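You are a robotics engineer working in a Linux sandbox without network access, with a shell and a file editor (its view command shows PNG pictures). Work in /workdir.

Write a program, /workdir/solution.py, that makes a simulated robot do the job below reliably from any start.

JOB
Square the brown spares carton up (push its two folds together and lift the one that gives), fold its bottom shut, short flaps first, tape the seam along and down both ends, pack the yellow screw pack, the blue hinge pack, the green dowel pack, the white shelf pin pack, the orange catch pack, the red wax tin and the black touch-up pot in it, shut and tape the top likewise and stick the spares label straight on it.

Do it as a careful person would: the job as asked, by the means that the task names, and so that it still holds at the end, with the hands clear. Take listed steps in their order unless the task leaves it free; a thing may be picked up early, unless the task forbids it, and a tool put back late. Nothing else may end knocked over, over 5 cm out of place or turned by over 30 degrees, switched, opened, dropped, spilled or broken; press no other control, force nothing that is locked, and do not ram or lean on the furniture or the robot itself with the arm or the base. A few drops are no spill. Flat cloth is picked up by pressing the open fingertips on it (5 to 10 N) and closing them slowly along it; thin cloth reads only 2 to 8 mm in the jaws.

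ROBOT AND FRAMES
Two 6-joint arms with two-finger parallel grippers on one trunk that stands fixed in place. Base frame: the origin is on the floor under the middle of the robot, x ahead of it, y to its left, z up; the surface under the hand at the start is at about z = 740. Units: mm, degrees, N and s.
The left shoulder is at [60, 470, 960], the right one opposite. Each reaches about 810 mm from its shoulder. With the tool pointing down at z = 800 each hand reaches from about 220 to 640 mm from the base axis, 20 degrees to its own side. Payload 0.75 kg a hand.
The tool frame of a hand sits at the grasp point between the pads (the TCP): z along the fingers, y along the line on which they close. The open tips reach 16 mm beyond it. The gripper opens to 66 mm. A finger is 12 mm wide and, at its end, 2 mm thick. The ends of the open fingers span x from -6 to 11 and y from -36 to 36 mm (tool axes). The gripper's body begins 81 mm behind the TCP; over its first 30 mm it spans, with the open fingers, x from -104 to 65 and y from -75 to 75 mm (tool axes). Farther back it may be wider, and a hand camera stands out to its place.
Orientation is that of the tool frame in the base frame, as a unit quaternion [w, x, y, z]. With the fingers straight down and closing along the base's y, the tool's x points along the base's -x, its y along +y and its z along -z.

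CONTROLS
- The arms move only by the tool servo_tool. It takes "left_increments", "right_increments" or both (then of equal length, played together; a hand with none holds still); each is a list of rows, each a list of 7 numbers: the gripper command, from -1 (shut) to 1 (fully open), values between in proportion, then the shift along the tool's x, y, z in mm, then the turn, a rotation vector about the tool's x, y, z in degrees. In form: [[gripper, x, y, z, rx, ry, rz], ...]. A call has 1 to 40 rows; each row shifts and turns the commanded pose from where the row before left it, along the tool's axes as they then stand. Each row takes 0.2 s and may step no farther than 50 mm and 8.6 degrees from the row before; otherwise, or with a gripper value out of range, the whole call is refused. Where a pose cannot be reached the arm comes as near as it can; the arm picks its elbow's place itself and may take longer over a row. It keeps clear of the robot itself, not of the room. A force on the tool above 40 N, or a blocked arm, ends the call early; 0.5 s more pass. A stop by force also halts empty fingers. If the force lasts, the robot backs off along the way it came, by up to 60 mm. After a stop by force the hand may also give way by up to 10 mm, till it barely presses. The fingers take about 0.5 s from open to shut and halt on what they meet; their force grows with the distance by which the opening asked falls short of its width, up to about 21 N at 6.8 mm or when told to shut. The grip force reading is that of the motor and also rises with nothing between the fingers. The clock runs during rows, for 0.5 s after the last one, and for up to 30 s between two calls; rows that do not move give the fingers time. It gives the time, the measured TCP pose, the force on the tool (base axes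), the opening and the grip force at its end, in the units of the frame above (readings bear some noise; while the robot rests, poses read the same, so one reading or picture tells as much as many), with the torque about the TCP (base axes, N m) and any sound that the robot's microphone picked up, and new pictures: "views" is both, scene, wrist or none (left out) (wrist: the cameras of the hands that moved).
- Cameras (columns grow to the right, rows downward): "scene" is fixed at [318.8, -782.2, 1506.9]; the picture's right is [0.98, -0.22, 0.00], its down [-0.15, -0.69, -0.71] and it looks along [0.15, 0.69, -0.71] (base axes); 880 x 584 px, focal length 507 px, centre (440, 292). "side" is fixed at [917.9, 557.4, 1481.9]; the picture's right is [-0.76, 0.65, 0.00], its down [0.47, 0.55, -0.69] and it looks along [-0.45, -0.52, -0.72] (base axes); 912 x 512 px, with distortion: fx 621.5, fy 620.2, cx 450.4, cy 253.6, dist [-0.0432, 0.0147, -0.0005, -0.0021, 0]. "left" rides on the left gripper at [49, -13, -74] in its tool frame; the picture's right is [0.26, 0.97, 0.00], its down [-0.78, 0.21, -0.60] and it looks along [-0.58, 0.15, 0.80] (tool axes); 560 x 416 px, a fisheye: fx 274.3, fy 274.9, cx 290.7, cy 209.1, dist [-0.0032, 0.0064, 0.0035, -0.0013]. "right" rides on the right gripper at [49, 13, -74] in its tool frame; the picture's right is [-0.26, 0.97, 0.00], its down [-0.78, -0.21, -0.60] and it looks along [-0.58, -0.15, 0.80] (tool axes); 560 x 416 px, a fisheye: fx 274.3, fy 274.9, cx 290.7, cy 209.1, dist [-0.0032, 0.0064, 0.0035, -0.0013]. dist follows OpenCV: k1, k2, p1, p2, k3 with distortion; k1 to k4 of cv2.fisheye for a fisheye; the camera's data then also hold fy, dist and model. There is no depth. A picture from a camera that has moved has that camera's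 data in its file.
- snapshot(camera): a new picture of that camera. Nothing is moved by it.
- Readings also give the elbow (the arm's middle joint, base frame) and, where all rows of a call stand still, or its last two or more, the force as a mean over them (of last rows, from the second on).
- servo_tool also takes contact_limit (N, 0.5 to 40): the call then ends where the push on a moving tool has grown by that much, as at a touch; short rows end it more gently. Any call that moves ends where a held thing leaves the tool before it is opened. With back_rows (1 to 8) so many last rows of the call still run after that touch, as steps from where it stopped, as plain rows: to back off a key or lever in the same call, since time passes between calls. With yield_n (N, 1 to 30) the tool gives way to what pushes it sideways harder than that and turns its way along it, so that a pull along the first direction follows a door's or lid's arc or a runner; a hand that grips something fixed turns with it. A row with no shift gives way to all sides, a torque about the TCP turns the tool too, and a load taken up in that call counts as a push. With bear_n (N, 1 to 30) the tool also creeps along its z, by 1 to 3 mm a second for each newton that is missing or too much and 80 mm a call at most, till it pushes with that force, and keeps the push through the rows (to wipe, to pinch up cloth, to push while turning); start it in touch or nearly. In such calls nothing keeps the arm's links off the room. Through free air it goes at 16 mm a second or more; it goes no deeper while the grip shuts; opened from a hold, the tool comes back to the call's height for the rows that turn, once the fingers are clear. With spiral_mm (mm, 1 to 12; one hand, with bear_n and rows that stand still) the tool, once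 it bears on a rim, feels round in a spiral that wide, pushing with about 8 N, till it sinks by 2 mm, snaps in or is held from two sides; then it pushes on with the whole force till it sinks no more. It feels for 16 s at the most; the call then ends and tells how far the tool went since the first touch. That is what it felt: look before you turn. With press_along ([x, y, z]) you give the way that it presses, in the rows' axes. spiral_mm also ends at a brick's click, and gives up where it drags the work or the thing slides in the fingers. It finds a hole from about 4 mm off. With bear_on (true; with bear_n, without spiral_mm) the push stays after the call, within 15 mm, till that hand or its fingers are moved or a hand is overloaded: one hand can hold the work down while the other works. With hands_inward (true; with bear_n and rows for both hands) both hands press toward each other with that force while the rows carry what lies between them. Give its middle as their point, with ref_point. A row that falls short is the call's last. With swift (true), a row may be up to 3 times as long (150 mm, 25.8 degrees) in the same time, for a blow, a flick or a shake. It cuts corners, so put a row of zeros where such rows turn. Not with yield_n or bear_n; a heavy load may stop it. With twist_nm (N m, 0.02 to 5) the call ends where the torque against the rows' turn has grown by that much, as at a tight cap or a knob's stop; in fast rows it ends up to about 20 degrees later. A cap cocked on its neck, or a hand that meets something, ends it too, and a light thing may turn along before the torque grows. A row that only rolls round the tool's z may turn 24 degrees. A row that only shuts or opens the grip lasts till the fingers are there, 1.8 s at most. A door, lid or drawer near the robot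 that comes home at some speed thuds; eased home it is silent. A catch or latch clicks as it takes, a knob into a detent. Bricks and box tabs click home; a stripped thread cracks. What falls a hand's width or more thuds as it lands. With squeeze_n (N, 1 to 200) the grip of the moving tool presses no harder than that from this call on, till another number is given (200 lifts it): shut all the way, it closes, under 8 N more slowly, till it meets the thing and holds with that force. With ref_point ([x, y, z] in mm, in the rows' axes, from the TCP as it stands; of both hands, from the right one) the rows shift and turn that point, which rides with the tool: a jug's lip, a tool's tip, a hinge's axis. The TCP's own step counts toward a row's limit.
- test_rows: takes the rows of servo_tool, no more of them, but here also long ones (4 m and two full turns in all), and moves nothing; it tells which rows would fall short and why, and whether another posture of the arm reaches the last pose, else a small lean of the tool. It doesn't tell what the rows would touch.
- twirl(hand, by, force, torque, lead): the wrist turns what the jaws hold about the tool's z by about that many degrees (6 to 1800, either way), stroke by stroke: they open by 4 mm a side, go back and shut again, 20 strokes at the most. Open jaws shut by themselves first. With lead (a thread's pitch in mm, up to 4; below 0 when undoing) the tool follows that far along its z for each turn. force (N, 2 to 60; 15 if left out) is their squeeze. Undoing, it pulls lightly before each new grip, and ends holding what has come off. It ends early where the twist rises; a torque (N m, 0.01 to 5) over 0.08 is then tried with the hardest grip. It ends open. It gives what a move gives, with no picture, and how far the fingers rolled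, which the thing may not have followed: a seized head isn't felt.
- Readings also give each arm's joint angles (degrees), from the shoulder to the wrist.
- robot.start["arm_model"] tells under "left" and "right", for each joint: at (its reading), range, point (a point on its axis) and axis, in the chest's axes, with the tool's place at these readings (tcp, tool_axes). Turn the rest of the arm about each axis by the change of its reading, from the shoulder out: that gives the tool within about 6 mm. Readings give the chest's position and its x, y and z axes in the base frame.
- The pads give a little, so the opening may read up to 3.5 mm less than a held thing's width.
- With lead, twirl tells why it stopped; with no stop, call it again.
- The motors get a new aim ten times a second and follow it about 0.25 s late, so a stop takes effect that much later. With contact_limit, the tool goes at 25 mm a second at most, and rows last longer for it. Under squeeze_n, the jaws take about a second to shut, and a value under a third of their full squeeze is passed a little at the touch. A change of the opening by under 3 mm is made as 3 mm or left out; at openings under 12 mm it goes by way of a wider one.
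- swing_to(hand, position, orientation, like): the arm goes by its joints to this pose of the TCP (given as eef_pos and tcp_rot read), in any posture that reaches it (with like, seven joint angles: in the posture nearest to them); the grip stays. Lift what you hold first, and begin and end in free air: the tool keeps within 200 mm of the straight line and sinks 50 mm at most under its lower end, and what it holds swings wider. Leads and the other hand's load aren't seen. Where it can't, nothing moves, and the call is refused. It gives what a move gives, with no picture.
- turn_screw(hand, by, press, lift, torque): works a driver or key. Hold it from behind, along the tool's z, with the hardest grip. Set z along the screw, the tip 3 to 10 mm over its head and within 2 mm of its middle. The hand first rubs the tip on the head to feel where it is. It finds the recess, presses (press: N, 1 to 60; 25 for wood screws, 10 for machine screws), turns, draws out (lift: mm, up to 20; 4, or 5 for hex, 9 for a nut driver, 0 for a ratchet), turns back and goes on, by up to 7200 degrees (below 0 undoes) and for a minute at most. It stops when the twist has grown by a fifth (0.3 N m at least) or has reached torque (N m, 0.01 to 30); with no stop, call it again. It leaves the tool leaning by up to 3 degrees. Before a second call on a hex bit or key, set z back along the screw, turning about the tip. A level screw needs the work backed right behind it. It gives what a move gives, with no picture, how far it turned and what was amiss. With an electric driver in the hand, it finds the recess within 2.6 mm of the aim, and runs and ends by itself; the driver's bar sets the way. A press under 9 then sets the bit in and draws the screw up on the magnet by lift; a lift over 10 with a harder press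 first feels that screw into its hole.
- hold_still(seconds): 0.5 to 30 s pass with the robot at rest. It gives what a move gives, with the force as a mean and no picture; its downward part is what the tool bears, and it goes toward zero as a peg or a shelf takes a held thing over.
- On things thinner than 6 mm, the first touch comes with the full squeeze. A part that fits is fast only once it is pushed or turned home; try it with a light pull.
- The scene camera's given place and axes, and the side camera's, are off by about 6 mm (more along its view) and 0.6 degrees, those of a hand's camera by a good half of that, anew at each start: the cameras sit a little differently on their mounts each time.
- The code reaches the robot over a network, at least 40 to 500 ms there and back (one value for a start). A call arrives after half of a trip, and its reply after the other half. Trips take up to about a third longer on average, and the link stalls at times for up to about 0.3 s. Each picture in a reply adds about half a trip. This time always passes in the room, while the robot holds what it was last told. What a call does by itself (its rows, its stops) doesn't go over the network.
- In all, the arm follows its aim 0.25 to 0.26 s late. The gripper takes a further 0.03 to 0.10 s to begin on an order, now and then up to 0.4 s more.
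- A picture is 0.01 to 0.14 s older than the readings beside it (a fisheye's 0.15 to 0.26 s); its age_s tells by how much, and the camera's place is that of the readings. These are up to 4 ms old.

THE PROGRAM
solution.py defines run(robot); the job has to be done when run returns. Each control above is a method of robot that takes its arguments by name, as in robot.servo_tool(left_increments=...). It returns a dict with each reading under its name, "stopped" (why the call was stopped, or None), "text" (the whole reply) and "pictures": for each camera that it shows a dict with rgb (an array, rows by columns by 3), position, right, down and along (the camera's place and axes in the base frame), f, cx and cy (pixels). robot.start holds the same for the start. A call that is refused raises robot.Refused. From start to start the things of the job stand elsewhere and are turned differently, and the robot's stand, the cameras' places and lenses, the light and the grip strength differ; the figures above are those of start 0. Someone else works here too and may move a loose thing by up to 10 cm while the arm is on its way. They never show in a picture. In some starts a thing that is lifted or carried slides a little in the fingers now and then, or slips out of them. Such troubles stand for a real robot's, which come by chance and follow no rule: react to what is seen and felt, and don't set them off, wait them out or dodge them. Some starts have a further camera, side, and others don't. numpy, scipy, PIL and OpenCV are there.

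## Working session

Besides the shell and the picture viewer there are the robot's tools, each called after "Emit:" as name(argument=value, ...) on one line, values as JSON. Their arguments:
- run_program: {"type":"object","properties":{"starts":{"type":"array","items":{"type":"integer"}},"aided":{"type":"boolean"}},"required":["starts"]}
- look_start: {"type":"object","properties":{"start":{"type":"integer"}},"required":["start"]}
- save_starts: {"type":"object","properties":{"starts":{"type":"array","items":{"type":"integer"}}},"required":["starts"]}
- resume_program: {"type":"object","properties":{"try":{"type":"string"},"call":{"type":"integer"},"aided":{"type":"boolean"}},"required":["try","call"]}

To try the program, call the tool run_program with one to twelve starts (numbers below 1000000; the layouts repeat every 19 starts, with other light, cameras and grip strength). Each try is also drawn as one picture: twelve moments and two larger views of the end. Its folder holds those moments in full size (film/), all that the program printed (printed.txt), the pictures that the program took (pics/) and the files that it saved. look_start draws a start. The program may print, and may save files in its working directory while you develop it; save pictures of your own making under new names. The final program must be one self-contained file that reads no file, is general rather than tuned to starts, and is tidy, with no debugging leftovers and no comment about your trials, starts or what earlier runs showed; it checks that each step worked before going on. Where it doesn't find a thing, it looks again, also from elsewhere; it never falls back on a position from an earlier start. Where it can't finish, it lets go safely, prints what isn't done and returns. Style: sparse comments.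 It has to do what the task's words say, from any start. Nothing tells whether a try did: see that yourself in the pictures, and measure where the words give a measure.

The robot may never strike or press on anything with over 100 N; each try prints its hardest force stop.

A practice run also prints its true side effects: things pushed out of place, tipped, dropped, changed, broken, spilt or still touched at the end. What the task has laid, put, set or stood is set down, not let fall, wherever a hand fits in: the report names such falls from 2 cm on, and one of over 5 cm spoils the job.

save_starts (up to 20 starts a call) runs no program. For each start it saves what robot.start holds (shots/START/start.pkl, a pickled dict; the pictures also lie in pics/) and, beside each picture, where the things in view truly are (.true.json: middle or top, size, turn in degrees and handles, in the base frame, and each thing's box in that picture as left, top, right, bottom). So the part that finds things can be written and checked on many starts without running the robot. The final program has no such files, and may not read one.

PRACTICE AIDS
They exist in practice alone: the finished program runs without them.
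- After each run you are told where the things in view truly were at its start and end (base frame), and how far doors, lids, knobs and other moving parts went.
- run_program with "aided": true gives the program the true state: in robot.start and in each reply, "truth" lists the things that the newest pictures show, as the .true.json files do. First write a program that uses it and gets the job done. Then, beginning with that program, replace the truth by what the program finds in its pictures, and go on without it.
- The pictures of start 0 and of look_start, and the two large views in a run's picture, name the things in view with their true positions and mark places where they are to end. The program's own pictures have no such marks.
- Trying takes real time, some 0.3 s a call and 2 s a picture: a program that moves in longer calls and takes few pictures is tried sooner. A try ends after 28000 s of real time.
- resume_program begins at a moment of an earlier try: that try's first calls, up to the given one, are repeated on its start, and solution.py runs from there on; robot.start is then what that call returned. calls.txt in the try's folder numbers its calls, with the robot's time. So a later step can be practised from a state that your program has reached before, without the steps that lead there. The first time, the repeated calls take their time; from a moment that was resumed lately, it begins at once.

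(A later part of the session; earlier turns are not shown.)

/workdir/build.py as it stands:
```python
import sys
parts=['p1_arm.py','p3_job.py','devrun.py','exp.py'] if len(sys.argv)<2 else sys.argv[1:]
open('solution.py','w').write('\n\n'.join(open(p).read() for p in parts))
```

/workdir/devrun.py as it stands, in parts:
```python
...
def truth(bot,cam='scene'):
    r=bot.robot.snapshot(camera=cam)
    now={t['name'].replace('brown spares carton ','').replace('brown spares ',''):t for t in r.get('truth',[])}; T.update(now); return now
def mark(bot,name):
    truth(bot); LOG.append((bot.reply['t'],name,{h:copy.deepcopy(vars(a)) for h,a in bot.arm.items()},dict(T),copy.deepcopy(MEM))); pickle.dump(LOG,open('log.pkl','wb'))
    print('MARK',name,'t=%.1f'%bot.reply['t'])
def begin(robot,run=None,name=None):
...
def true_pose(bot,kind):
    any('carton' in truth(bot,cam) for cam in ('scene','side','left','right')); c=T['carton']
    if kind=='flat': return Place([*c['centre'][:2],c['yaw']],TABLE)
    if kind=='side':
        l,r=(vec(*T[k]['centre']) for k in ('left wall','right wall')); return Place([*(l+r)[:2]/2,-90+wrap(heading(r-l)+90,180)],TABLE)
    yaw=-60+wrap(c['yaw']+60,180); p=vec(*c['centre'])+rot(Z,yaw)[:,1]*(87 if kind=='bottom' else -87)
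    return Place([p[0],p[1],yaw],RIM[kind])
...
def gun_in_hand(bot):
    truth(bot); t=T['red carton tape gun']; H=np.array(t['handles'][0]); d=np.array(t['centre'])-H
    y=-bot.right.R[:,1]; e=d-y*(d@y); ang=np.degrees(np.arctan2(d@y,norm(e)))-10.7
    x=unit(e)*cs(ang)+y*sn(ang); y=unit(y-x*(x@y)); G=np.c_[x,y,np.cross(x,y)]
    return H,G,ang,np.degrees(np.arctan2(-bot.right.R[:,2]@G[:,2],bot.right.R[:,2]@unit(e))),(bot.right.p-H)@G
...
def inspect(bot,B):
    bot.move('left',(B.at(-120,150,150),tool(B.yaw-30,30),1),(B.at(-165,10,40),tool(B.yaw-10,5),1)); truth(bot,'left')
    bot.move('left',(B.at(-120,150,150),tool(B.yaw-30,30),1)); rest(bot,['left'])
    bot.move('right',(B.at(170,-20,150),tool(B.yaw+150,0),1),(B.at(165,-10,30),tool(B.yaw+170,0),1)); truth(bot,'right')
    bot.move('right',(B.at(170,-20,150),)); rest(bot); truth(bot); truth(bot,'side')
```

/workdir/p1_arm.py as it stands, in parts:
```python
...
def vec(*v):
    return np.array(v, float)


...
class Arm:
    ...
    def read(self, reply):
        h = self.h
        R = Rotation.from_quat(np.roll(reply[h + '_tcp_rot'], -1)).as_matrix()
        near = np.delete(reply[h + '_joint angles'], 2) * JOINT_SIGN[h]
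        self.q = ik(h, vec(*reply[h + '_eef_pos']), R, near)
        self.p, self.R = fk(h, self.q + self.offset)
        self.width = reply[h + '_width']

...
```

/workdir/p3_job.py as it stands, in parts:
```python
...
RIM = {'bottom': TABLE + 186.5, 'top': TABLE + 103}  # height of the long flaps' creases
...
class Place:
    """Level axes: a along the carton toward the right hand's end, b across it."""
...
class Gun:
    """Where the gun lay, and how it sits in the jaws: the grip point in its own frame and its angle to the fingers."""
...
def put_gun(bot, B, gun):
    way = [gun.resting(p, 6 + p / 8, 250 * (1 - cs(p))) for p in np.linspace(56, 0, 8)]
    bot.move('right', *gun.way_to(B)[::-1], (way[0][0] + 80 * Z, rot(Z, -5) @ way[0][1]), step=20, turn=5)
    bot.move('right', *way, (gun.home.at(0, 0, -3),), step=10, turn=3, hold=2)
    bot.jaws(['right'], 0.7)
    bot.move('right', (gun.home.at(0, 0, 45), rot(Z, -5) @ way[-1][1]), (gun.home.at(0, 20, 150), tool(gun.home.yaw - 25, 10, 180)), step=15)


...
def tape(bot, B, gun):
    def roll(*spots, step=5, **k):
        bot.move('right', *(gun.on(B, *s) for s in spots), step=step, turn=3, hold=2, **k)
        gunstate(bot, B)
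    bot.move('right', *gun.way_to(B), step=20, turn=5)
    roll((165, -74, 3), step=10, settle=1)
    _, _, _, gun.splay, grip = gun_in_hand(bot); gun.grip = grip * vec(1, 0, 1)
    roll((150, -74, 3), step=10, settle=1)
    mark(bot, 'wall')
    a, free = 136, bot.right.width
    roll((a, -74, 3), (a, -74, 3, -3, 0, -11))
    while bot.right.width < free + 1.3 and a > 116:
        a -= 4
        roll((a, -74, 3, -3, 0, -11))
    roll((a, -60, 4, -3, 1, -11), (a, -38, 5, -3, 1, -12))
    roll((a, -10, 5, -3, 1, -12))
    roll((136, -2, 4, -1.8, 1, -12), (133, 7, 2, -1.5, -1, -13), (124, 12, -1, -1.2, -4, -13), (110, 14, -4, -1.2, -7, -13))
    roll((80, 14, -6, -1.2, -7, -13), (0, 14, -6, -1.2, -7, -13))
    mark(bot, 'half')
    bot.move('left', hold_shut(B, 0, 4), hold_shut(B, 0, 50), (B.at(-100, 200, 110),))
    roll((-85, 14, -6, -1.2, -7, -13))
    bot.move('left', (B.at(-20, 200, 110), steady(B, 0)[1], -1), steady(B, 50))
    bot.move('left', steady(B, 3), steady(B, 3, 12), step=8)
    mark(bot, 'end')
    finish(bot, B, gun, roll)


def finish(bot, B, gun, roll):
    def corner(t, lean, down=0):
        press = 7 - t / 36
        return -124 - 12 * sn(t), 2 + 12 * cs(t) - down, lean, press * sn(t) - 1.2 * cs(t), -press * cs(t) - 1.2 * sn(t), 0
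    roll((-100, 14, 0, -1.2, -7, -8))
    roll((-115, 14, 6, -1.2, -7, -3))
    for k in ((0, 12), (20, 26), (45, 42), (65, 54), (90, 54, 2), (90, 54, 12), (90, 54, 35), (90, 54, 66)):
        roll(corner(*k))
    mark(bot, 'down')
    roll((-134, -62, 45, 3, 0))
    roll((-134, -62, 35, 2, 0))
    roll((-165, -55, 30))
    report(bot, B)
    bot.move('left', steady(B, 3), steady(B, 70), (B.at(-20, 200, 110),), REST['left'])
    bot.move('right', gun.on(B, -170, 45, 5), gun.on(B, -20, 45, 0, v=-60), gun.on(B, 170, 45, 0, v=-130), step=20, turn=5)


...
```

View /workdir/v/a.png

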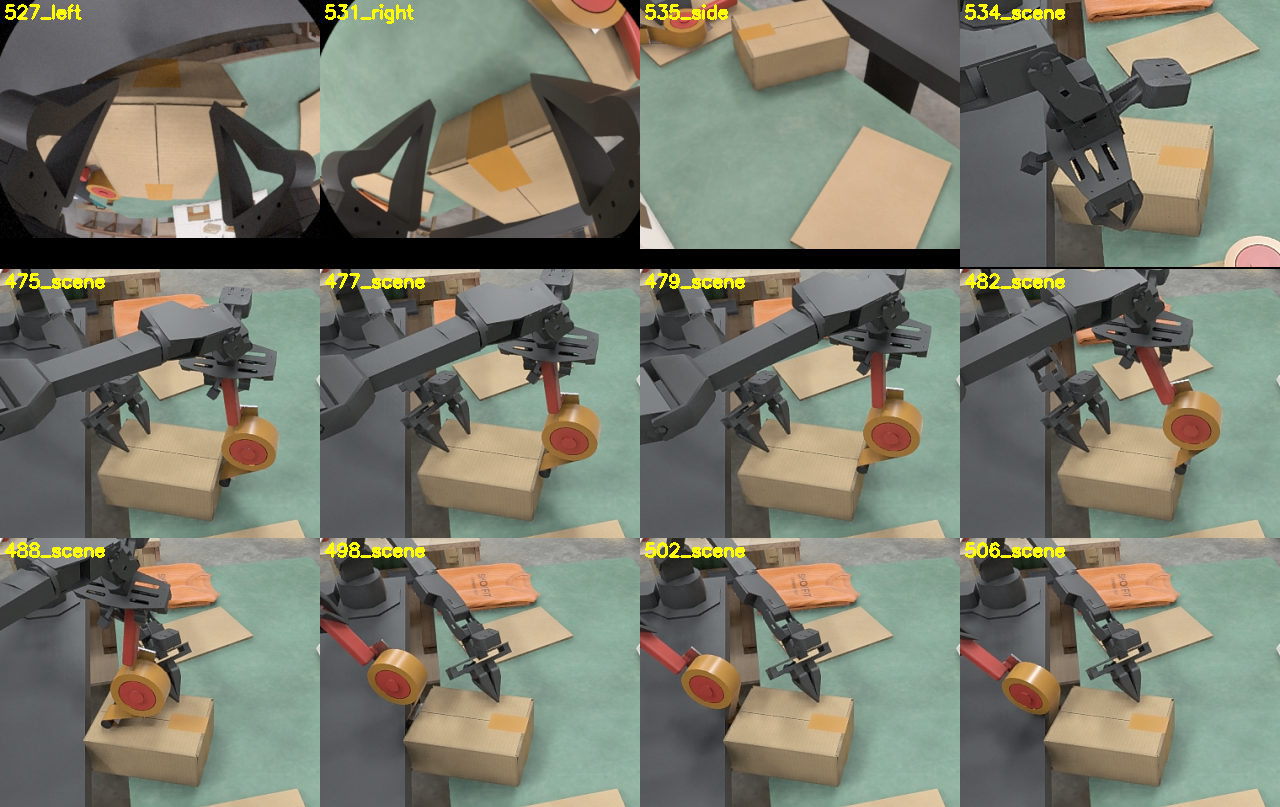

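```bash
cd /workdir
python - <<'E'
s=open('p3_job.py').read()
i,j=s.index("    roll((165, -74, 3), step=10, settle=1)"),s.index("    mark(bot, 'half')")
s=s[:i]+'''    low = -44 if B.o[2] < RIM['bottom'] else -58
    roll((165, low, 3), step=10, settle=1)
    _, _, _, gun.splay, grip = gun_in_hand(bot); gun.grip = grip * vec(1, 0, 1)
    roll((150, low, 3), step=10, settle=1)
    mark(bot, 'wall')
    a, free = 136, bot.right.width
    gun.splay -= 3
    roll((a, low, 3), (a, low, 3, -3))
    while bot.right.width < free + 1.3 and a > 116:
        a -= 4
        roll((a, low, 3, -3))
    _, _, _, gun.splay, grip = gun_in_hand(bot); gun.grip = grip * vec(1, 0, 1)
    roll((a, -30, 4, -3, 1), (a, -8, 5, -3, 1))
    roll((136, 2, 4, -2.2, 1), (133, 12, 2, -2), (126, 15, 0, -1.8), (116, 15, -2, -1.5))
    for z in (18, 21, 24):
        if bot.right.width > free + 0.7:
            roll((116, z, -2, -1.5))
    roll((110, 14, -4, -1.2, -4), (100, 14, -6, -1.2, -7))
    roll((0, 14, -6, -1.2, -7))
'''+s[j:]
s=s.replace("roll((-85, 14, -6, -1.2, -7, -13))","roll((-85, 14, -6, -1.2, -7))")
s=s.replace("""    roll((-100, 14, 0, -1.2, -7, -8))
    roll((-115, 14, 6, -1.2, -7, -3))
""","""    low = -46 if B.o[2] < RIM['bottom'] else -62
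    roll((-100, 14, 0, -1.2, -7))
    gun.splay += 2
    roll((-115, 14, 6, -1.2, -7))
    gun.splay += 1.5
""")
s=s.replace("(90, 54, 35), (90, 54, 66)","(90, 54, 30), (90, 54, 2 - low)")
s=s.replace("(-134, -62, 45, 3, 0)","(-134, low, 45, 3, 0)").replace("(-134, -62, 35, 2, 0)","(-134, low, 35, 2, 0)").replace("(-165, -55, 30)","(-165, low + 5, 30)")
open('p3_job.py','w').write(s)
s=open('devrun.py').read()
s=s.replace("truth(bot); t=T['red carton tape gun']; H=","any('red carton tape gun' in truth(bot,c) for c in('scene','side','right')); t=T['red carton tape gun']; H=")
open('devrun.py','w').write(s)
E
cat > exp.py <<'E'
def run(robot):
    bot=begin(robot,'055','gun2')
    gun=Gun(Place([446,-362,2],778),bot.right); gun.home=Place([352,-382,2],778)
    B=true_pose(bot,'top'); print(B.pose); tape(bot,B,gun); mark(bot,'taped2')
    put_gun(bot,B,gun); mark(bot,'put2'); inspect(bot,B)
E
python build.py; grep " 97[78]\." runs/055_start0/calls.txt
```

```text
403 978.0 s servo_tool
404 978.4 s snapshot
405 978.9 s snapshot
```

Emit:
resume_program(try="runs/055_start0", call=405, aided=true)

```text
start 0: the program ran to its end; ended at 1147 s after 78 calls; force stops 0; side effects: none; picture: runs/056_start0/film.png
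truly, at the start (base frame, mm): brown spares carton middle [405.0, 20.0, 742.0], turned -95.0 degrees; yellow screw pack middle [386.0, 237.0, 766.0], turned -67.0 degrees; brown spares carton inside top [361.0, 23.0, 828.0], turned -95.0 degrees; blue hinge pack middle [354.0, 331.0, 762.0], turned -74.0 degrees; green dowel pack middle [462.0, 262.0, 769.0], turned -76.0 degrees; white shelf pin pack middle [430.0, 357.0, 764.0], turned -65.0 degrees; orange catch pack middle [538.0, 287.0, 763.0], turned -69.0 degrees; red wax tin middle [511.0, 384.0, 761.0], turned -71.0 degrees; black touch-up pot middle [612.0, 317.0, 769.0], turned -71.0 degrees; spares label middle [436.0, -502.0, 824.0], turned -90.0 degrees; brown spares carton back bottom flap middle [297.0, -141.0, 752.0], turned to 0.0 degrees (shut 90.0, open 0.0); brown spares carton back wall middle [390.0, -150.0, 752.0], turned to 178.0 degrees (shut 90.0, open 0.0); brown spares carton front bottom flap middle [312.0, 28.0, 742.0], turned to 0.0 degrees (shut 90.0, open 0.0); brown spares carton right bottom flap middle [297.0, -177.0, 745.0], turned to -0.0 degrees (shut 90.0, open 0.0); brown spares carton left bottom flap middle [319.0, 62.0, 749.0], turned to 0.0 degrees (shut 90.0, open 0.0); brown spares carton right wall middle [387.0, -185.0, 745.0], turned to 2.0 degrees (shut 90.0, open 0.0)
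truly, at the end (base frame, mm): brown spares carton middle [384.0, -49.0, 792.0], turned -24.0 degrees; spares label middle [436.0, -502.0, 824.0], turned -90.0 degrees; brown spares carton back top flap middle [332.0, -168.0, 843.0], turned to 90.2 degrees (shut 90.0, open 0.0); brown spares carton back wall middle [315.0, -208.0, 792.0], turned to 90.1 degrees (shut 90.0, open 0.0); red carton tape gun middle [446.0, -361.0, 778.0], turned 2.0 degrees; label feeder middle [462.0, -502.0, 786.0], turned -90.0 degrees; brown spares carton right top flap middle [421.0, -160.0, 839.0], turned to 90.0 degrees (shut 90.0, open 0.0); spares board middle [484.0, 322.0, 744.0], turned -72.0 degrees; tape gun board middle [440.0, -432.0, 744.0], turned -90.0 degrees; brown spares carton left top flap middle [277.0, -97.0, 839.0], turned to 90.0 degrees (shut 90.0, open 0.0); brown spares carton right wall middle [461.0, -178.0, 792.0], turned to 89.9 degrees (shut 90.0, open 0.0); brown spares carton front top flap middle [367.0, -88.0, 843.0], turned to 90.3 degrees (shut 90.0, open 0.0); brown spares carton left wall middle [238.0, -79.0, 792.0], turned to 89.9 degrees (shut 90.0, open 0.0); orange work shirt middle [423.0, 630.0, 751.0], its own corners (two of the hem, then the upper outer ends) [[580.0, 676.0, 748.0], [580.0, 584.0, 750.0], [478.0, 530.0, 750.0], [478.0, 731.0, 750.0]], the middle of its top edge [606.0, 630.0, 742.0], 29% lying open
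truly, parts that move: brown spares carton back bottom flap turns from 90 (shut) to 0 (open) degrees: 0 at the start, 0 to 90 on the way, 90 at the end; brown spares carton back wall turns from 90 (shut) to 0 (open) degrees: 178 at the start, 90.1 to 178 on the way, 90.1 at the end; brown spares carton front bottom flap turns from 90 (shut) to 0 (open) degrees: 0 at the start, 0 to 90 on the way, 90 at the end; brown spares carton right bottom flap turns from 90 (shut) to 0 (open) degrees: -0 at the start, -0 to 89.7 on the way, 89.7 at the end; brown spares carton left bottom flap turns from 90 (shut) to 0 (open) degrees: 0 at the start, 0 to 89.7 on the way, 89.7 at the end; brown spares carton right wall turns from 90 (shut) to 0 (open) degrees: 2 at the start, 2 to 89.9 on the way, 89.9 at the end; brown spares carton left top flap turns from 90 (shut) to 0 (open) degrees: 82.1 at the start, 82 to 90.1 on the way, 90 at the end; brown spares carton right top flap turns from 90 (shut) to 0 (open) degrees: 82.8 at the start, 82.6 to 90.2 on the way, 90 at the end
.   -9.3] w 21.8 miss [ 0.3 -0.5  0.4] []
MARK wall t=997.6
  roller [138.8  -0.8 -42.8] lam 5 oop 0 phi 28 tw 7 [-11.7   3.4 -10.3] w 23.0 miss [ 3.8 -1.9  4.5] ['rip']
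  roller [138.1  -0.7 -42.8] lam 5 oop 0 phi 28 tw 7 [-11.1   3.1  -9.9] w 23.2 miss [ 7.7 -2.3  3.8] []
  roller [137.8  -0.9  -8. ] lam 7 oop 0 phi 28 tw 7 [-10.7   2.5 -10.1] w 23.2 miss [ 9.  -2.9  0.8] ['rip']
  roller [84.9  4.1 21.9] lam -6 oop 1 phi 28 tw 0 [-13.2   1.8  -9.8] w 21.8 miss [-7.   2.1  5. ] ['rip']
  roller [92.3  4.2 13.2] lam -7 oop -0 phi 29 tw -1 [-13.    1.1  -9.7] w 21.9 miss [-2.5  4.9  0.1] ['rip']
  roller [-5.5  0.4 13.2] lam -7 oop -0 phi 28 tw -2 [-13.2   1.4  -9.7] w 21.9 miss [0.1 0.8 0.3] ['rip', 'rip', 'rip']
MARK half t=1019.9
  roller [-93.1   3.1  13.2] lam -7 oop -0 phi 28 tw -2 [-13.2   1.   -8.6] w 21.9 miss [-2.9  2.3  0.4] ['rip', 'rip']
MARK end t=1036.7
  roller [-119.5   -1.3   12.6] lam -2 oop -1 phi 29 tw -1 [-12.3   1.4  -8.1] w 21.9 miss [-4.7  1.2 -2. ] ['rip']
  roller [-145.1    2.8    4.4] lam 1 oop -0 phi 29 tw -2 [-12.2   0.3  -8.4] w 21.9 miss [-4.6  1.8 -9.3] []
  roller [-161.1    8.5    0.1] lam 6 oop 1 phi 29 tw -1 [-12.6   1.   -7.8] w 21.9 miss [-4.2  0.3 -9.9] []
  roller [-136.2    7.    -0.6] lam 25 oop 1 phi 29 tw -1 [-12.6   0.7  -6.7] w 21.9 miss [ 2.  -0.3 -8.1] []
  roller [-134.5   15.2   -1.5] lam 40 oop 3 phi 27 tw -6 [-13.   -0.8  -7.2] w 22.7 miss [ 4.5  1.1 -4.9] []
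  roller [-135.1   17.2   -2.1] lam 52 oop 3 phi 27 tw -7 [-13.2  -1.5  -6.4] w 23.0 miss [ 2.6  1.  -3.4] []
  roller [-128.1   22.6    8.7] lam 54 oop 4 phi 27 tw -7 [-12.8  -1.8  -7.1] w 23.0 miss [1.6 1.9 3.2] []
  roller [-127.2   22.8    9. ] lam 55 oop 4 phi 28 tw -6 [-12.9  -0.6  -6.3] w 22.7 miss [-0.1  1.2 10.9] []
  roller [-125.9   20.4   10.4] lam 60 oop 4 phi 30 tw -2 [-12.1   0.3  -6.1] w 22.1 miss [-10.1   0.7  15.4] []
  roller [-127.8   20.9    8.2] lam 62 oop 4 phi 31 tw 0 [-11.1  -0.1  -6.4] w 21.9 miss [-17.9  -0.5  21.1] []
MARK down t=1070.5
  roller [-127.2   20.7    9.1] lam 53 oop 4 phi 33 tw 0 [-11.1  -0.   -5.7] w 21.9 miss [-24.4  -2.3  26.1] []
  roller [-127.4   20.1    9.2] lam 42 oop 3 phi 35 tw 0 [-10.2   0.5  -5.9] w 21.9 miss [-23.6   2.4  35.4] []
  roller [-166.1    5.1  -35.5] lam 30 oop 0 phi 32 tw -4 [-11.4  -0.5  -5.3] w 22.2 miss [-0.6  0.3  6.1] []
    ([384.0, -49.0, 792.0], -24.0, 90) btf:90 fbf:90 ftf:90 ltf:90 rtf:90 missL [ 2.  -3.3  5.7] R [-0.6  0.3  6.1] []
MARK taped2 t=1094.8
MARK put2 t=1120.7
```

```bash
cd /workdir; ls; wc -l p1_arm.py p3_job.py devrun.py exp.py build.py; cat p1_arm.py
```

```text
__pycache__
ba.py
build.py
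c2.py
cam.py
core.py
d0.py
d1.py
devrun.py
dry.py
dx.py
exp.py
kin.py
lay.py
lays.py
old
p1_arm.py
p3_job.py
pics
runs
sh.py
shots
show.py
solution.py
start0
tools.py
v
  273 p1_arm.py
  389 p3_job.py
   56 devrun.py
    5 exp.py
    3 build.py
  726 total
import cv2
import numpy as np
from scipy.optimize import least_squares
from scipy.spatial.transform import Rotation

X, Y, Z = np.eye(3)
HANDS = ('left', 'right')
SIDE = {'left': -1, 'right': 1}
TABLE = 740.0


class Stuck(Exception):
    """A step could not be done."""


def sn(a):
    return np.sin(np.radians(a))


def cs(a):
    return np.cos(np.radians(a))


def vec(*v):
    return np.array(v, float)


def norm(v):
    return float(np.linalg.norm(v))


def unit(v):
    return np.asarray(v, float) / norm(v)


def wrap(a, period=360):
    return (a + period / 2) % period - period / 2


def heading(v):
    return float(np.degrees(np.arctan2(v[1], v[0])))


def rot(axis, a):
    x, y, z = axis
    K = np.array([[0, -z, y], [z, 0, -x], [-y, x, 0]])
    return np.eye(3) + sn(a) * K + (1 - cs(a)) * K @ K


def spin(v):
    return Rotation.from_rotvec(v, degrees=True).as_matrix()


def turn_between(A, B):
    return Rotation.from_matrix(A.T @ B).as_rotvec(degrees=True)


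def frame(z, x=None, y=None):
    z = unit(z)
    x = np.cross(y, z) if x is None else x - z * (x @ z)
    return np.column_stack([unit(x), np.cross(z, unit(x)), z])


def tool(azimuth=0, lean=0, roll=0):
    """Fingers down, tipped by lean toward the azimuth."""
    return rot(Z, azimuth) @ rot(Y, 180 - lean) @ rot(Z, roll)


def tip_at(p, R, y=0):
    return p - R @ vec(0, y, 16)


# ---------------------------------------------------------------- arms

SHOULDER = {'left': vec(60, 470, 960), 'right': vec(60, -470, 960)}
JOINT_SIGN = {'left': vec(-1, 1, 1, -1, 1, -1), 'right': np.ones(6)}
LOW, HIGH = vec(-175, -104, 19, -175, -105, -175), vec(175, 70, 178, 175, 126, 175)
UPPER, FORE, HAND, KINK = 305.86, 300.0, 199.7, 11.23
GIVE = vec(0.78, 0.27, 0.24, 0.9, 0.8, 1.5)  # degrees a joint yields per N m
DRAG = vec(0.2, 0.48, 0.42, 0.05, 0.05, 0.35)  # degrees it trails by friction
SAG = vec(0, 0.155, 0.24, 0.3, 0.3, 0)


def chain(h, q):
    A, upper, fore = rot(Z, q[0]), q[1] + KINK, q[1] + q[2]
    elbow = SHOULDER[h] + UPPER * A @ vec(sn(upper), 0, cs(upper))
    B = A @ rot(Y, fore)
    wrist = elbow + FORE * B[:, 2]
    C = B @ rot(Z, q[3])
    D = C @ rot(Y, q[4])
    axes = np.array([Z, A[:, 1], A[:, 1], B[:, 2], C[:, 1], D[:, 2]])
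    points = np.array([SHOULDER[h], SHOULDER[h], elbow, wrist, wrist, wrist])
    return wrist + HAND * D[:, 2], D @ rot(Z, q[5]), axes, points


def fk(h, q):
    return chain(h, q)[:2]


def ik(h, p, R, near=None):
    w = p - HAND * R[:, 2] - SHOULDER[h]
    c = (w @ w - UPPER ** 2 - FORE ** 2) / (2 * UPPER * FORE)
    e = np.arccos(np.clip(c, -1, 1))
    upper = np.arctan2(np.hypot(*w[:2]), w[2]) - np.arctan2(FORE * np.sin(e), UPPER + FORE * np.cos(e))
    M = (rot(Z, heading(w)) @ rot(Y, np.degrees(upper + e))).T @ R
    q = vec(heading(w), np.degrees(upper) - KINK, np.degrees(e) + KINK,
            heading(M[:, 2]), np.degrees(np.arccos(np.clip(M[2, 2], -1, 1))), heading((-M[2, 0], M[2, 1])))
    if near is None:
        return q
    both = (q, q * vec(1, 1, 1, 1, -1, 1) + vec(0, 0, 0, 180, 0, 180))
    return min((near + wrap(k - near) for k in both), key=lambda k: np.abs(k - near).sum())


def reach(h, p, q):
    """Brings the tool to p with the wrist joints as they are in q."""
    for _ in range(6):
        at, _, axes, points = chain(h, q)
        q[:3] += np.clip(np.degrees(np.linalg.solve(np.cross(axes[:3], at - points[:3]).T, p - at)), -15, 15)
    return q


def eased(h, p, R):
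    """Leans the tool away from the shoulder as far as the reach requires."""
    for _ in range(50):
        if norm(p - HAND * R[:, 2] - SHOULDER[h]) < 593:
            break
        R = rot(unit(np.cross(R[:, 2], p - SHOULDER[h])), 0.7) @ R
    return R


def margin(q):
    return min((q - LOW).min(), (HIGH - q).min())


def torques(h, q, wrench):
    p, _, axes, points = chain(h, q)
    return np.cross(axes, p - points) @ wrench[:3] / 1000 + axes @ wrench[3:]


def own_weight(h, q):
    hand = np.r_[-8 * Z, np.cross(fk(h, q)[1] @ vec(-0.015, 0, -0.11), -8 * Z)]
    fore = 1.05 * sn(q[1] + q[2])
    return torques(h, q, hand) + vec(0, 3.2 * sn(q[1] + KINK) + fore, fore, 0, 0, 0)


class Arm:
    """Joint readings plus offset are the true angles; commands allow for give, friction and sag."""

    def __init__(self, h):
        self.h, self.offset, self.grip = h, np.zeros(6), 1.0

    def read(self, reply):
        h = self.h
        R = Rotation.from_quat(np.roll(reply[h + '_tcp_rot'], -1)).as_matrix()
        near = np.delete(reply[h + '_joint angles'], 2) * JOINT_SIGN[h]
        self.q = ik(h, vec(*reply[h + '_eef_pos']), R, near)
        self.p, self.R = fk(h, self.q + self.offset)
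        self.width = reply[h + '_width']

    def rebase(self, q):
        self.goal, self.loaded, self.sent = q.copy(), q.copy(), q.copy()
        self.load, self.way, self.trim = np.zeros((3, 6))

    @property
    def aim(self):
        return fk(self.h, self.goal + self.offset)

    @property
    def miss(self):
        return self.p - self.aim[0]

    def row(self, q, load):
        loaded = q + GIVE * torques(self.h, q + self.offset, load)
        self.way = np.clip(self.way + (loaded - self.loaded) / 0.15, -1, 1)
        self.trim = self.trim * np.exp(-np.abs(q - self.goal).max() / 15)
        send = loaded + DRAG * self.way - SAG * own_weight(self.h, q) + self.trim
        (pa, Ra), (pb, Rb) = fk(self.h, self.sent), fk(self.h, send)
        self.goal, self.loaded, self.sent, self.load = q, loaded, send, load
        return np.r_[self.grip, Ra.T @ (pb - pa), turn_between(Ra, Rb)].tolist()

    def plan(self, p=None, R=None, grip=None, force=None):
        """Returns the way to a waypoint as a function of 0..1, and its length in mm, degrees and N."""
        (p0, R0), way, f0 = self.aim, [self.goal + self.offset], self.load
        p = p0 if p is None else vec(*p)
        R = eased(self.h, p, R0 if R is None else R)
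        f = f0 if force is None else np.r_[force, np.zeros(6 - len(force))]
        self.grip = self.grip if grip is None else grip
        turn, change = turn_between(R0, R), ik(self.h, p, R) - way[0]
        wide = norm(turn) > 60 or np.abs(change[3:]).max() > 80
        marks = np.linspace(0, 1, 2 + int(max(norm(p - p0) / 20, np.abs(change).max() / 6)))
        for s in marks[1:]:
            at = p0 + (p - p0) * s
            q = reach(self.h, at, way[0] + change * s) if wide else ik(self.h, at, R0 @ spin(turn * s))
            if margin(q) < 0 or np.abs(q - way[-1]).max() > 35:
                raise Stuck(f'the {self.h} hand cannot reach {np.round(p)}')
            way.append(q)
        poses = [fk(self.h, q)[1] for q in way]
        swept = max(norm(turn_between(A, B)) for A, B in zip(poses, poses[1:])) / marks[1]
        return (lambda s: (vec(*(np.interp(s, marks, j) for j in np.transpose(way))) - self.offset, f0 + (f - f0) * s),
                (norm(p - p0), swept, norm(f - f0)))


class Body:
    def __init__(self, robot):
        self.robot, self.heard = robot, []
        self.arm = {h: Arm(h) for h in HANDS}
        self.left, self.right = self.arm['left'], self.arm['right']
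        self.take(robot.start)
        for arm in self.arm.values():
            arm.rebase(arm.q)

    def take(self, reply):
        self.reply = reply
        self.heard += (reply.get('heard') or '').split(', ')
        for arm in self.arm.values():
            arm.read(reply)
        return reply

    def resync(self, h):
        """Makes the commanded pose known again by sending the arm to where it stands."""
        arm = self.arm[h]
        q = arm.q.copy()
        p, R = fk(h, q)
        self.take(self.robot.swing_to(hand=h, position=p.tolist(), like=np.insert(q * JOINT_SIGN[h], 2, 0).tolist(),
                                      orientation=np.roll(Rotation.from_matrix(R).as_quat(), 1).tolist()))
        arm.rebase(q)

    def send(self, rows, **options):
        for i in range(0, len(next(iter(rows.values()))), 40):
            reply = self.take(self.robot.servo_tool(**{h + '_increments': r[i:i + 40] for h, r in rows.items()}, **options))
            if reply['stopped']:
                for arm in self.arm.values():
                    if arm.h in rows or 'its limit' in reply['stopped']:
                        arm.rebase(arm.q)
                raise Stuck(reply['stopped'])

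    def go(self, *ways, step=30, turn=6, hold=1, settle=0, tol=1.2, **options):
        """Each way maps hands to (position, orientation, grip, force exerted); what is left out stays."""
        rows = {h: [] for way in ways for h in way}
        saved = {h: dict(vars(self.arm[h])) for h in rows}
        try:
            for way in ways:
                plans = {h: self.arm[h].plan(*way.get(h, ())) for h in rows}
                n = int(np.ceil(max(1, *(max(d / step, a / turn, f / 3) for _, (d, a, f) in plans.values()))))
                for h, (at, _) in plans.items():
                    rows[h] += [self.arm[h].row(*at((i + 1) / n)) for i in range(n)]
        except Stuck:
            for h in rows:
                vars(self.arm[h]).update(saved[h])
            raise
        self.send({h: r + self.still(h, hold) for h, r in rows.items()}, **options)
        for _ in range(settle):
            off = [self.arm[h] for h in rows if norm(self.arm[h].miss) > tol]
            if not off:
                break
            for arm in off:
                arm.trim = np.clip(arm.trim + arm.goal - arm.q, -2.5, 2.5)
            self.send({arm.h: [arm.row(arm.goal, arm.load)] + self.still(arm.h, 1) for arm in off})

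    def still(self, h, n):
        return [[float(self.arm[h].grip), 0, 0, 0, 0, 0, 0]] * n

    def move(self, h, *waypoints, **options):
        self.go(*({h: w} for w in waypoints), **options)

    def jaws(self, hands, grip, **options):
        self.go({h: (None, None, grip) for h in hands}, hold=3, **options)

    def shifted(self, h, d):
        return self.arm[h].aim[0] + d,

    def wait(self, seconds):
        self.take(self.robot.hold_still(seconds=seconds))
```

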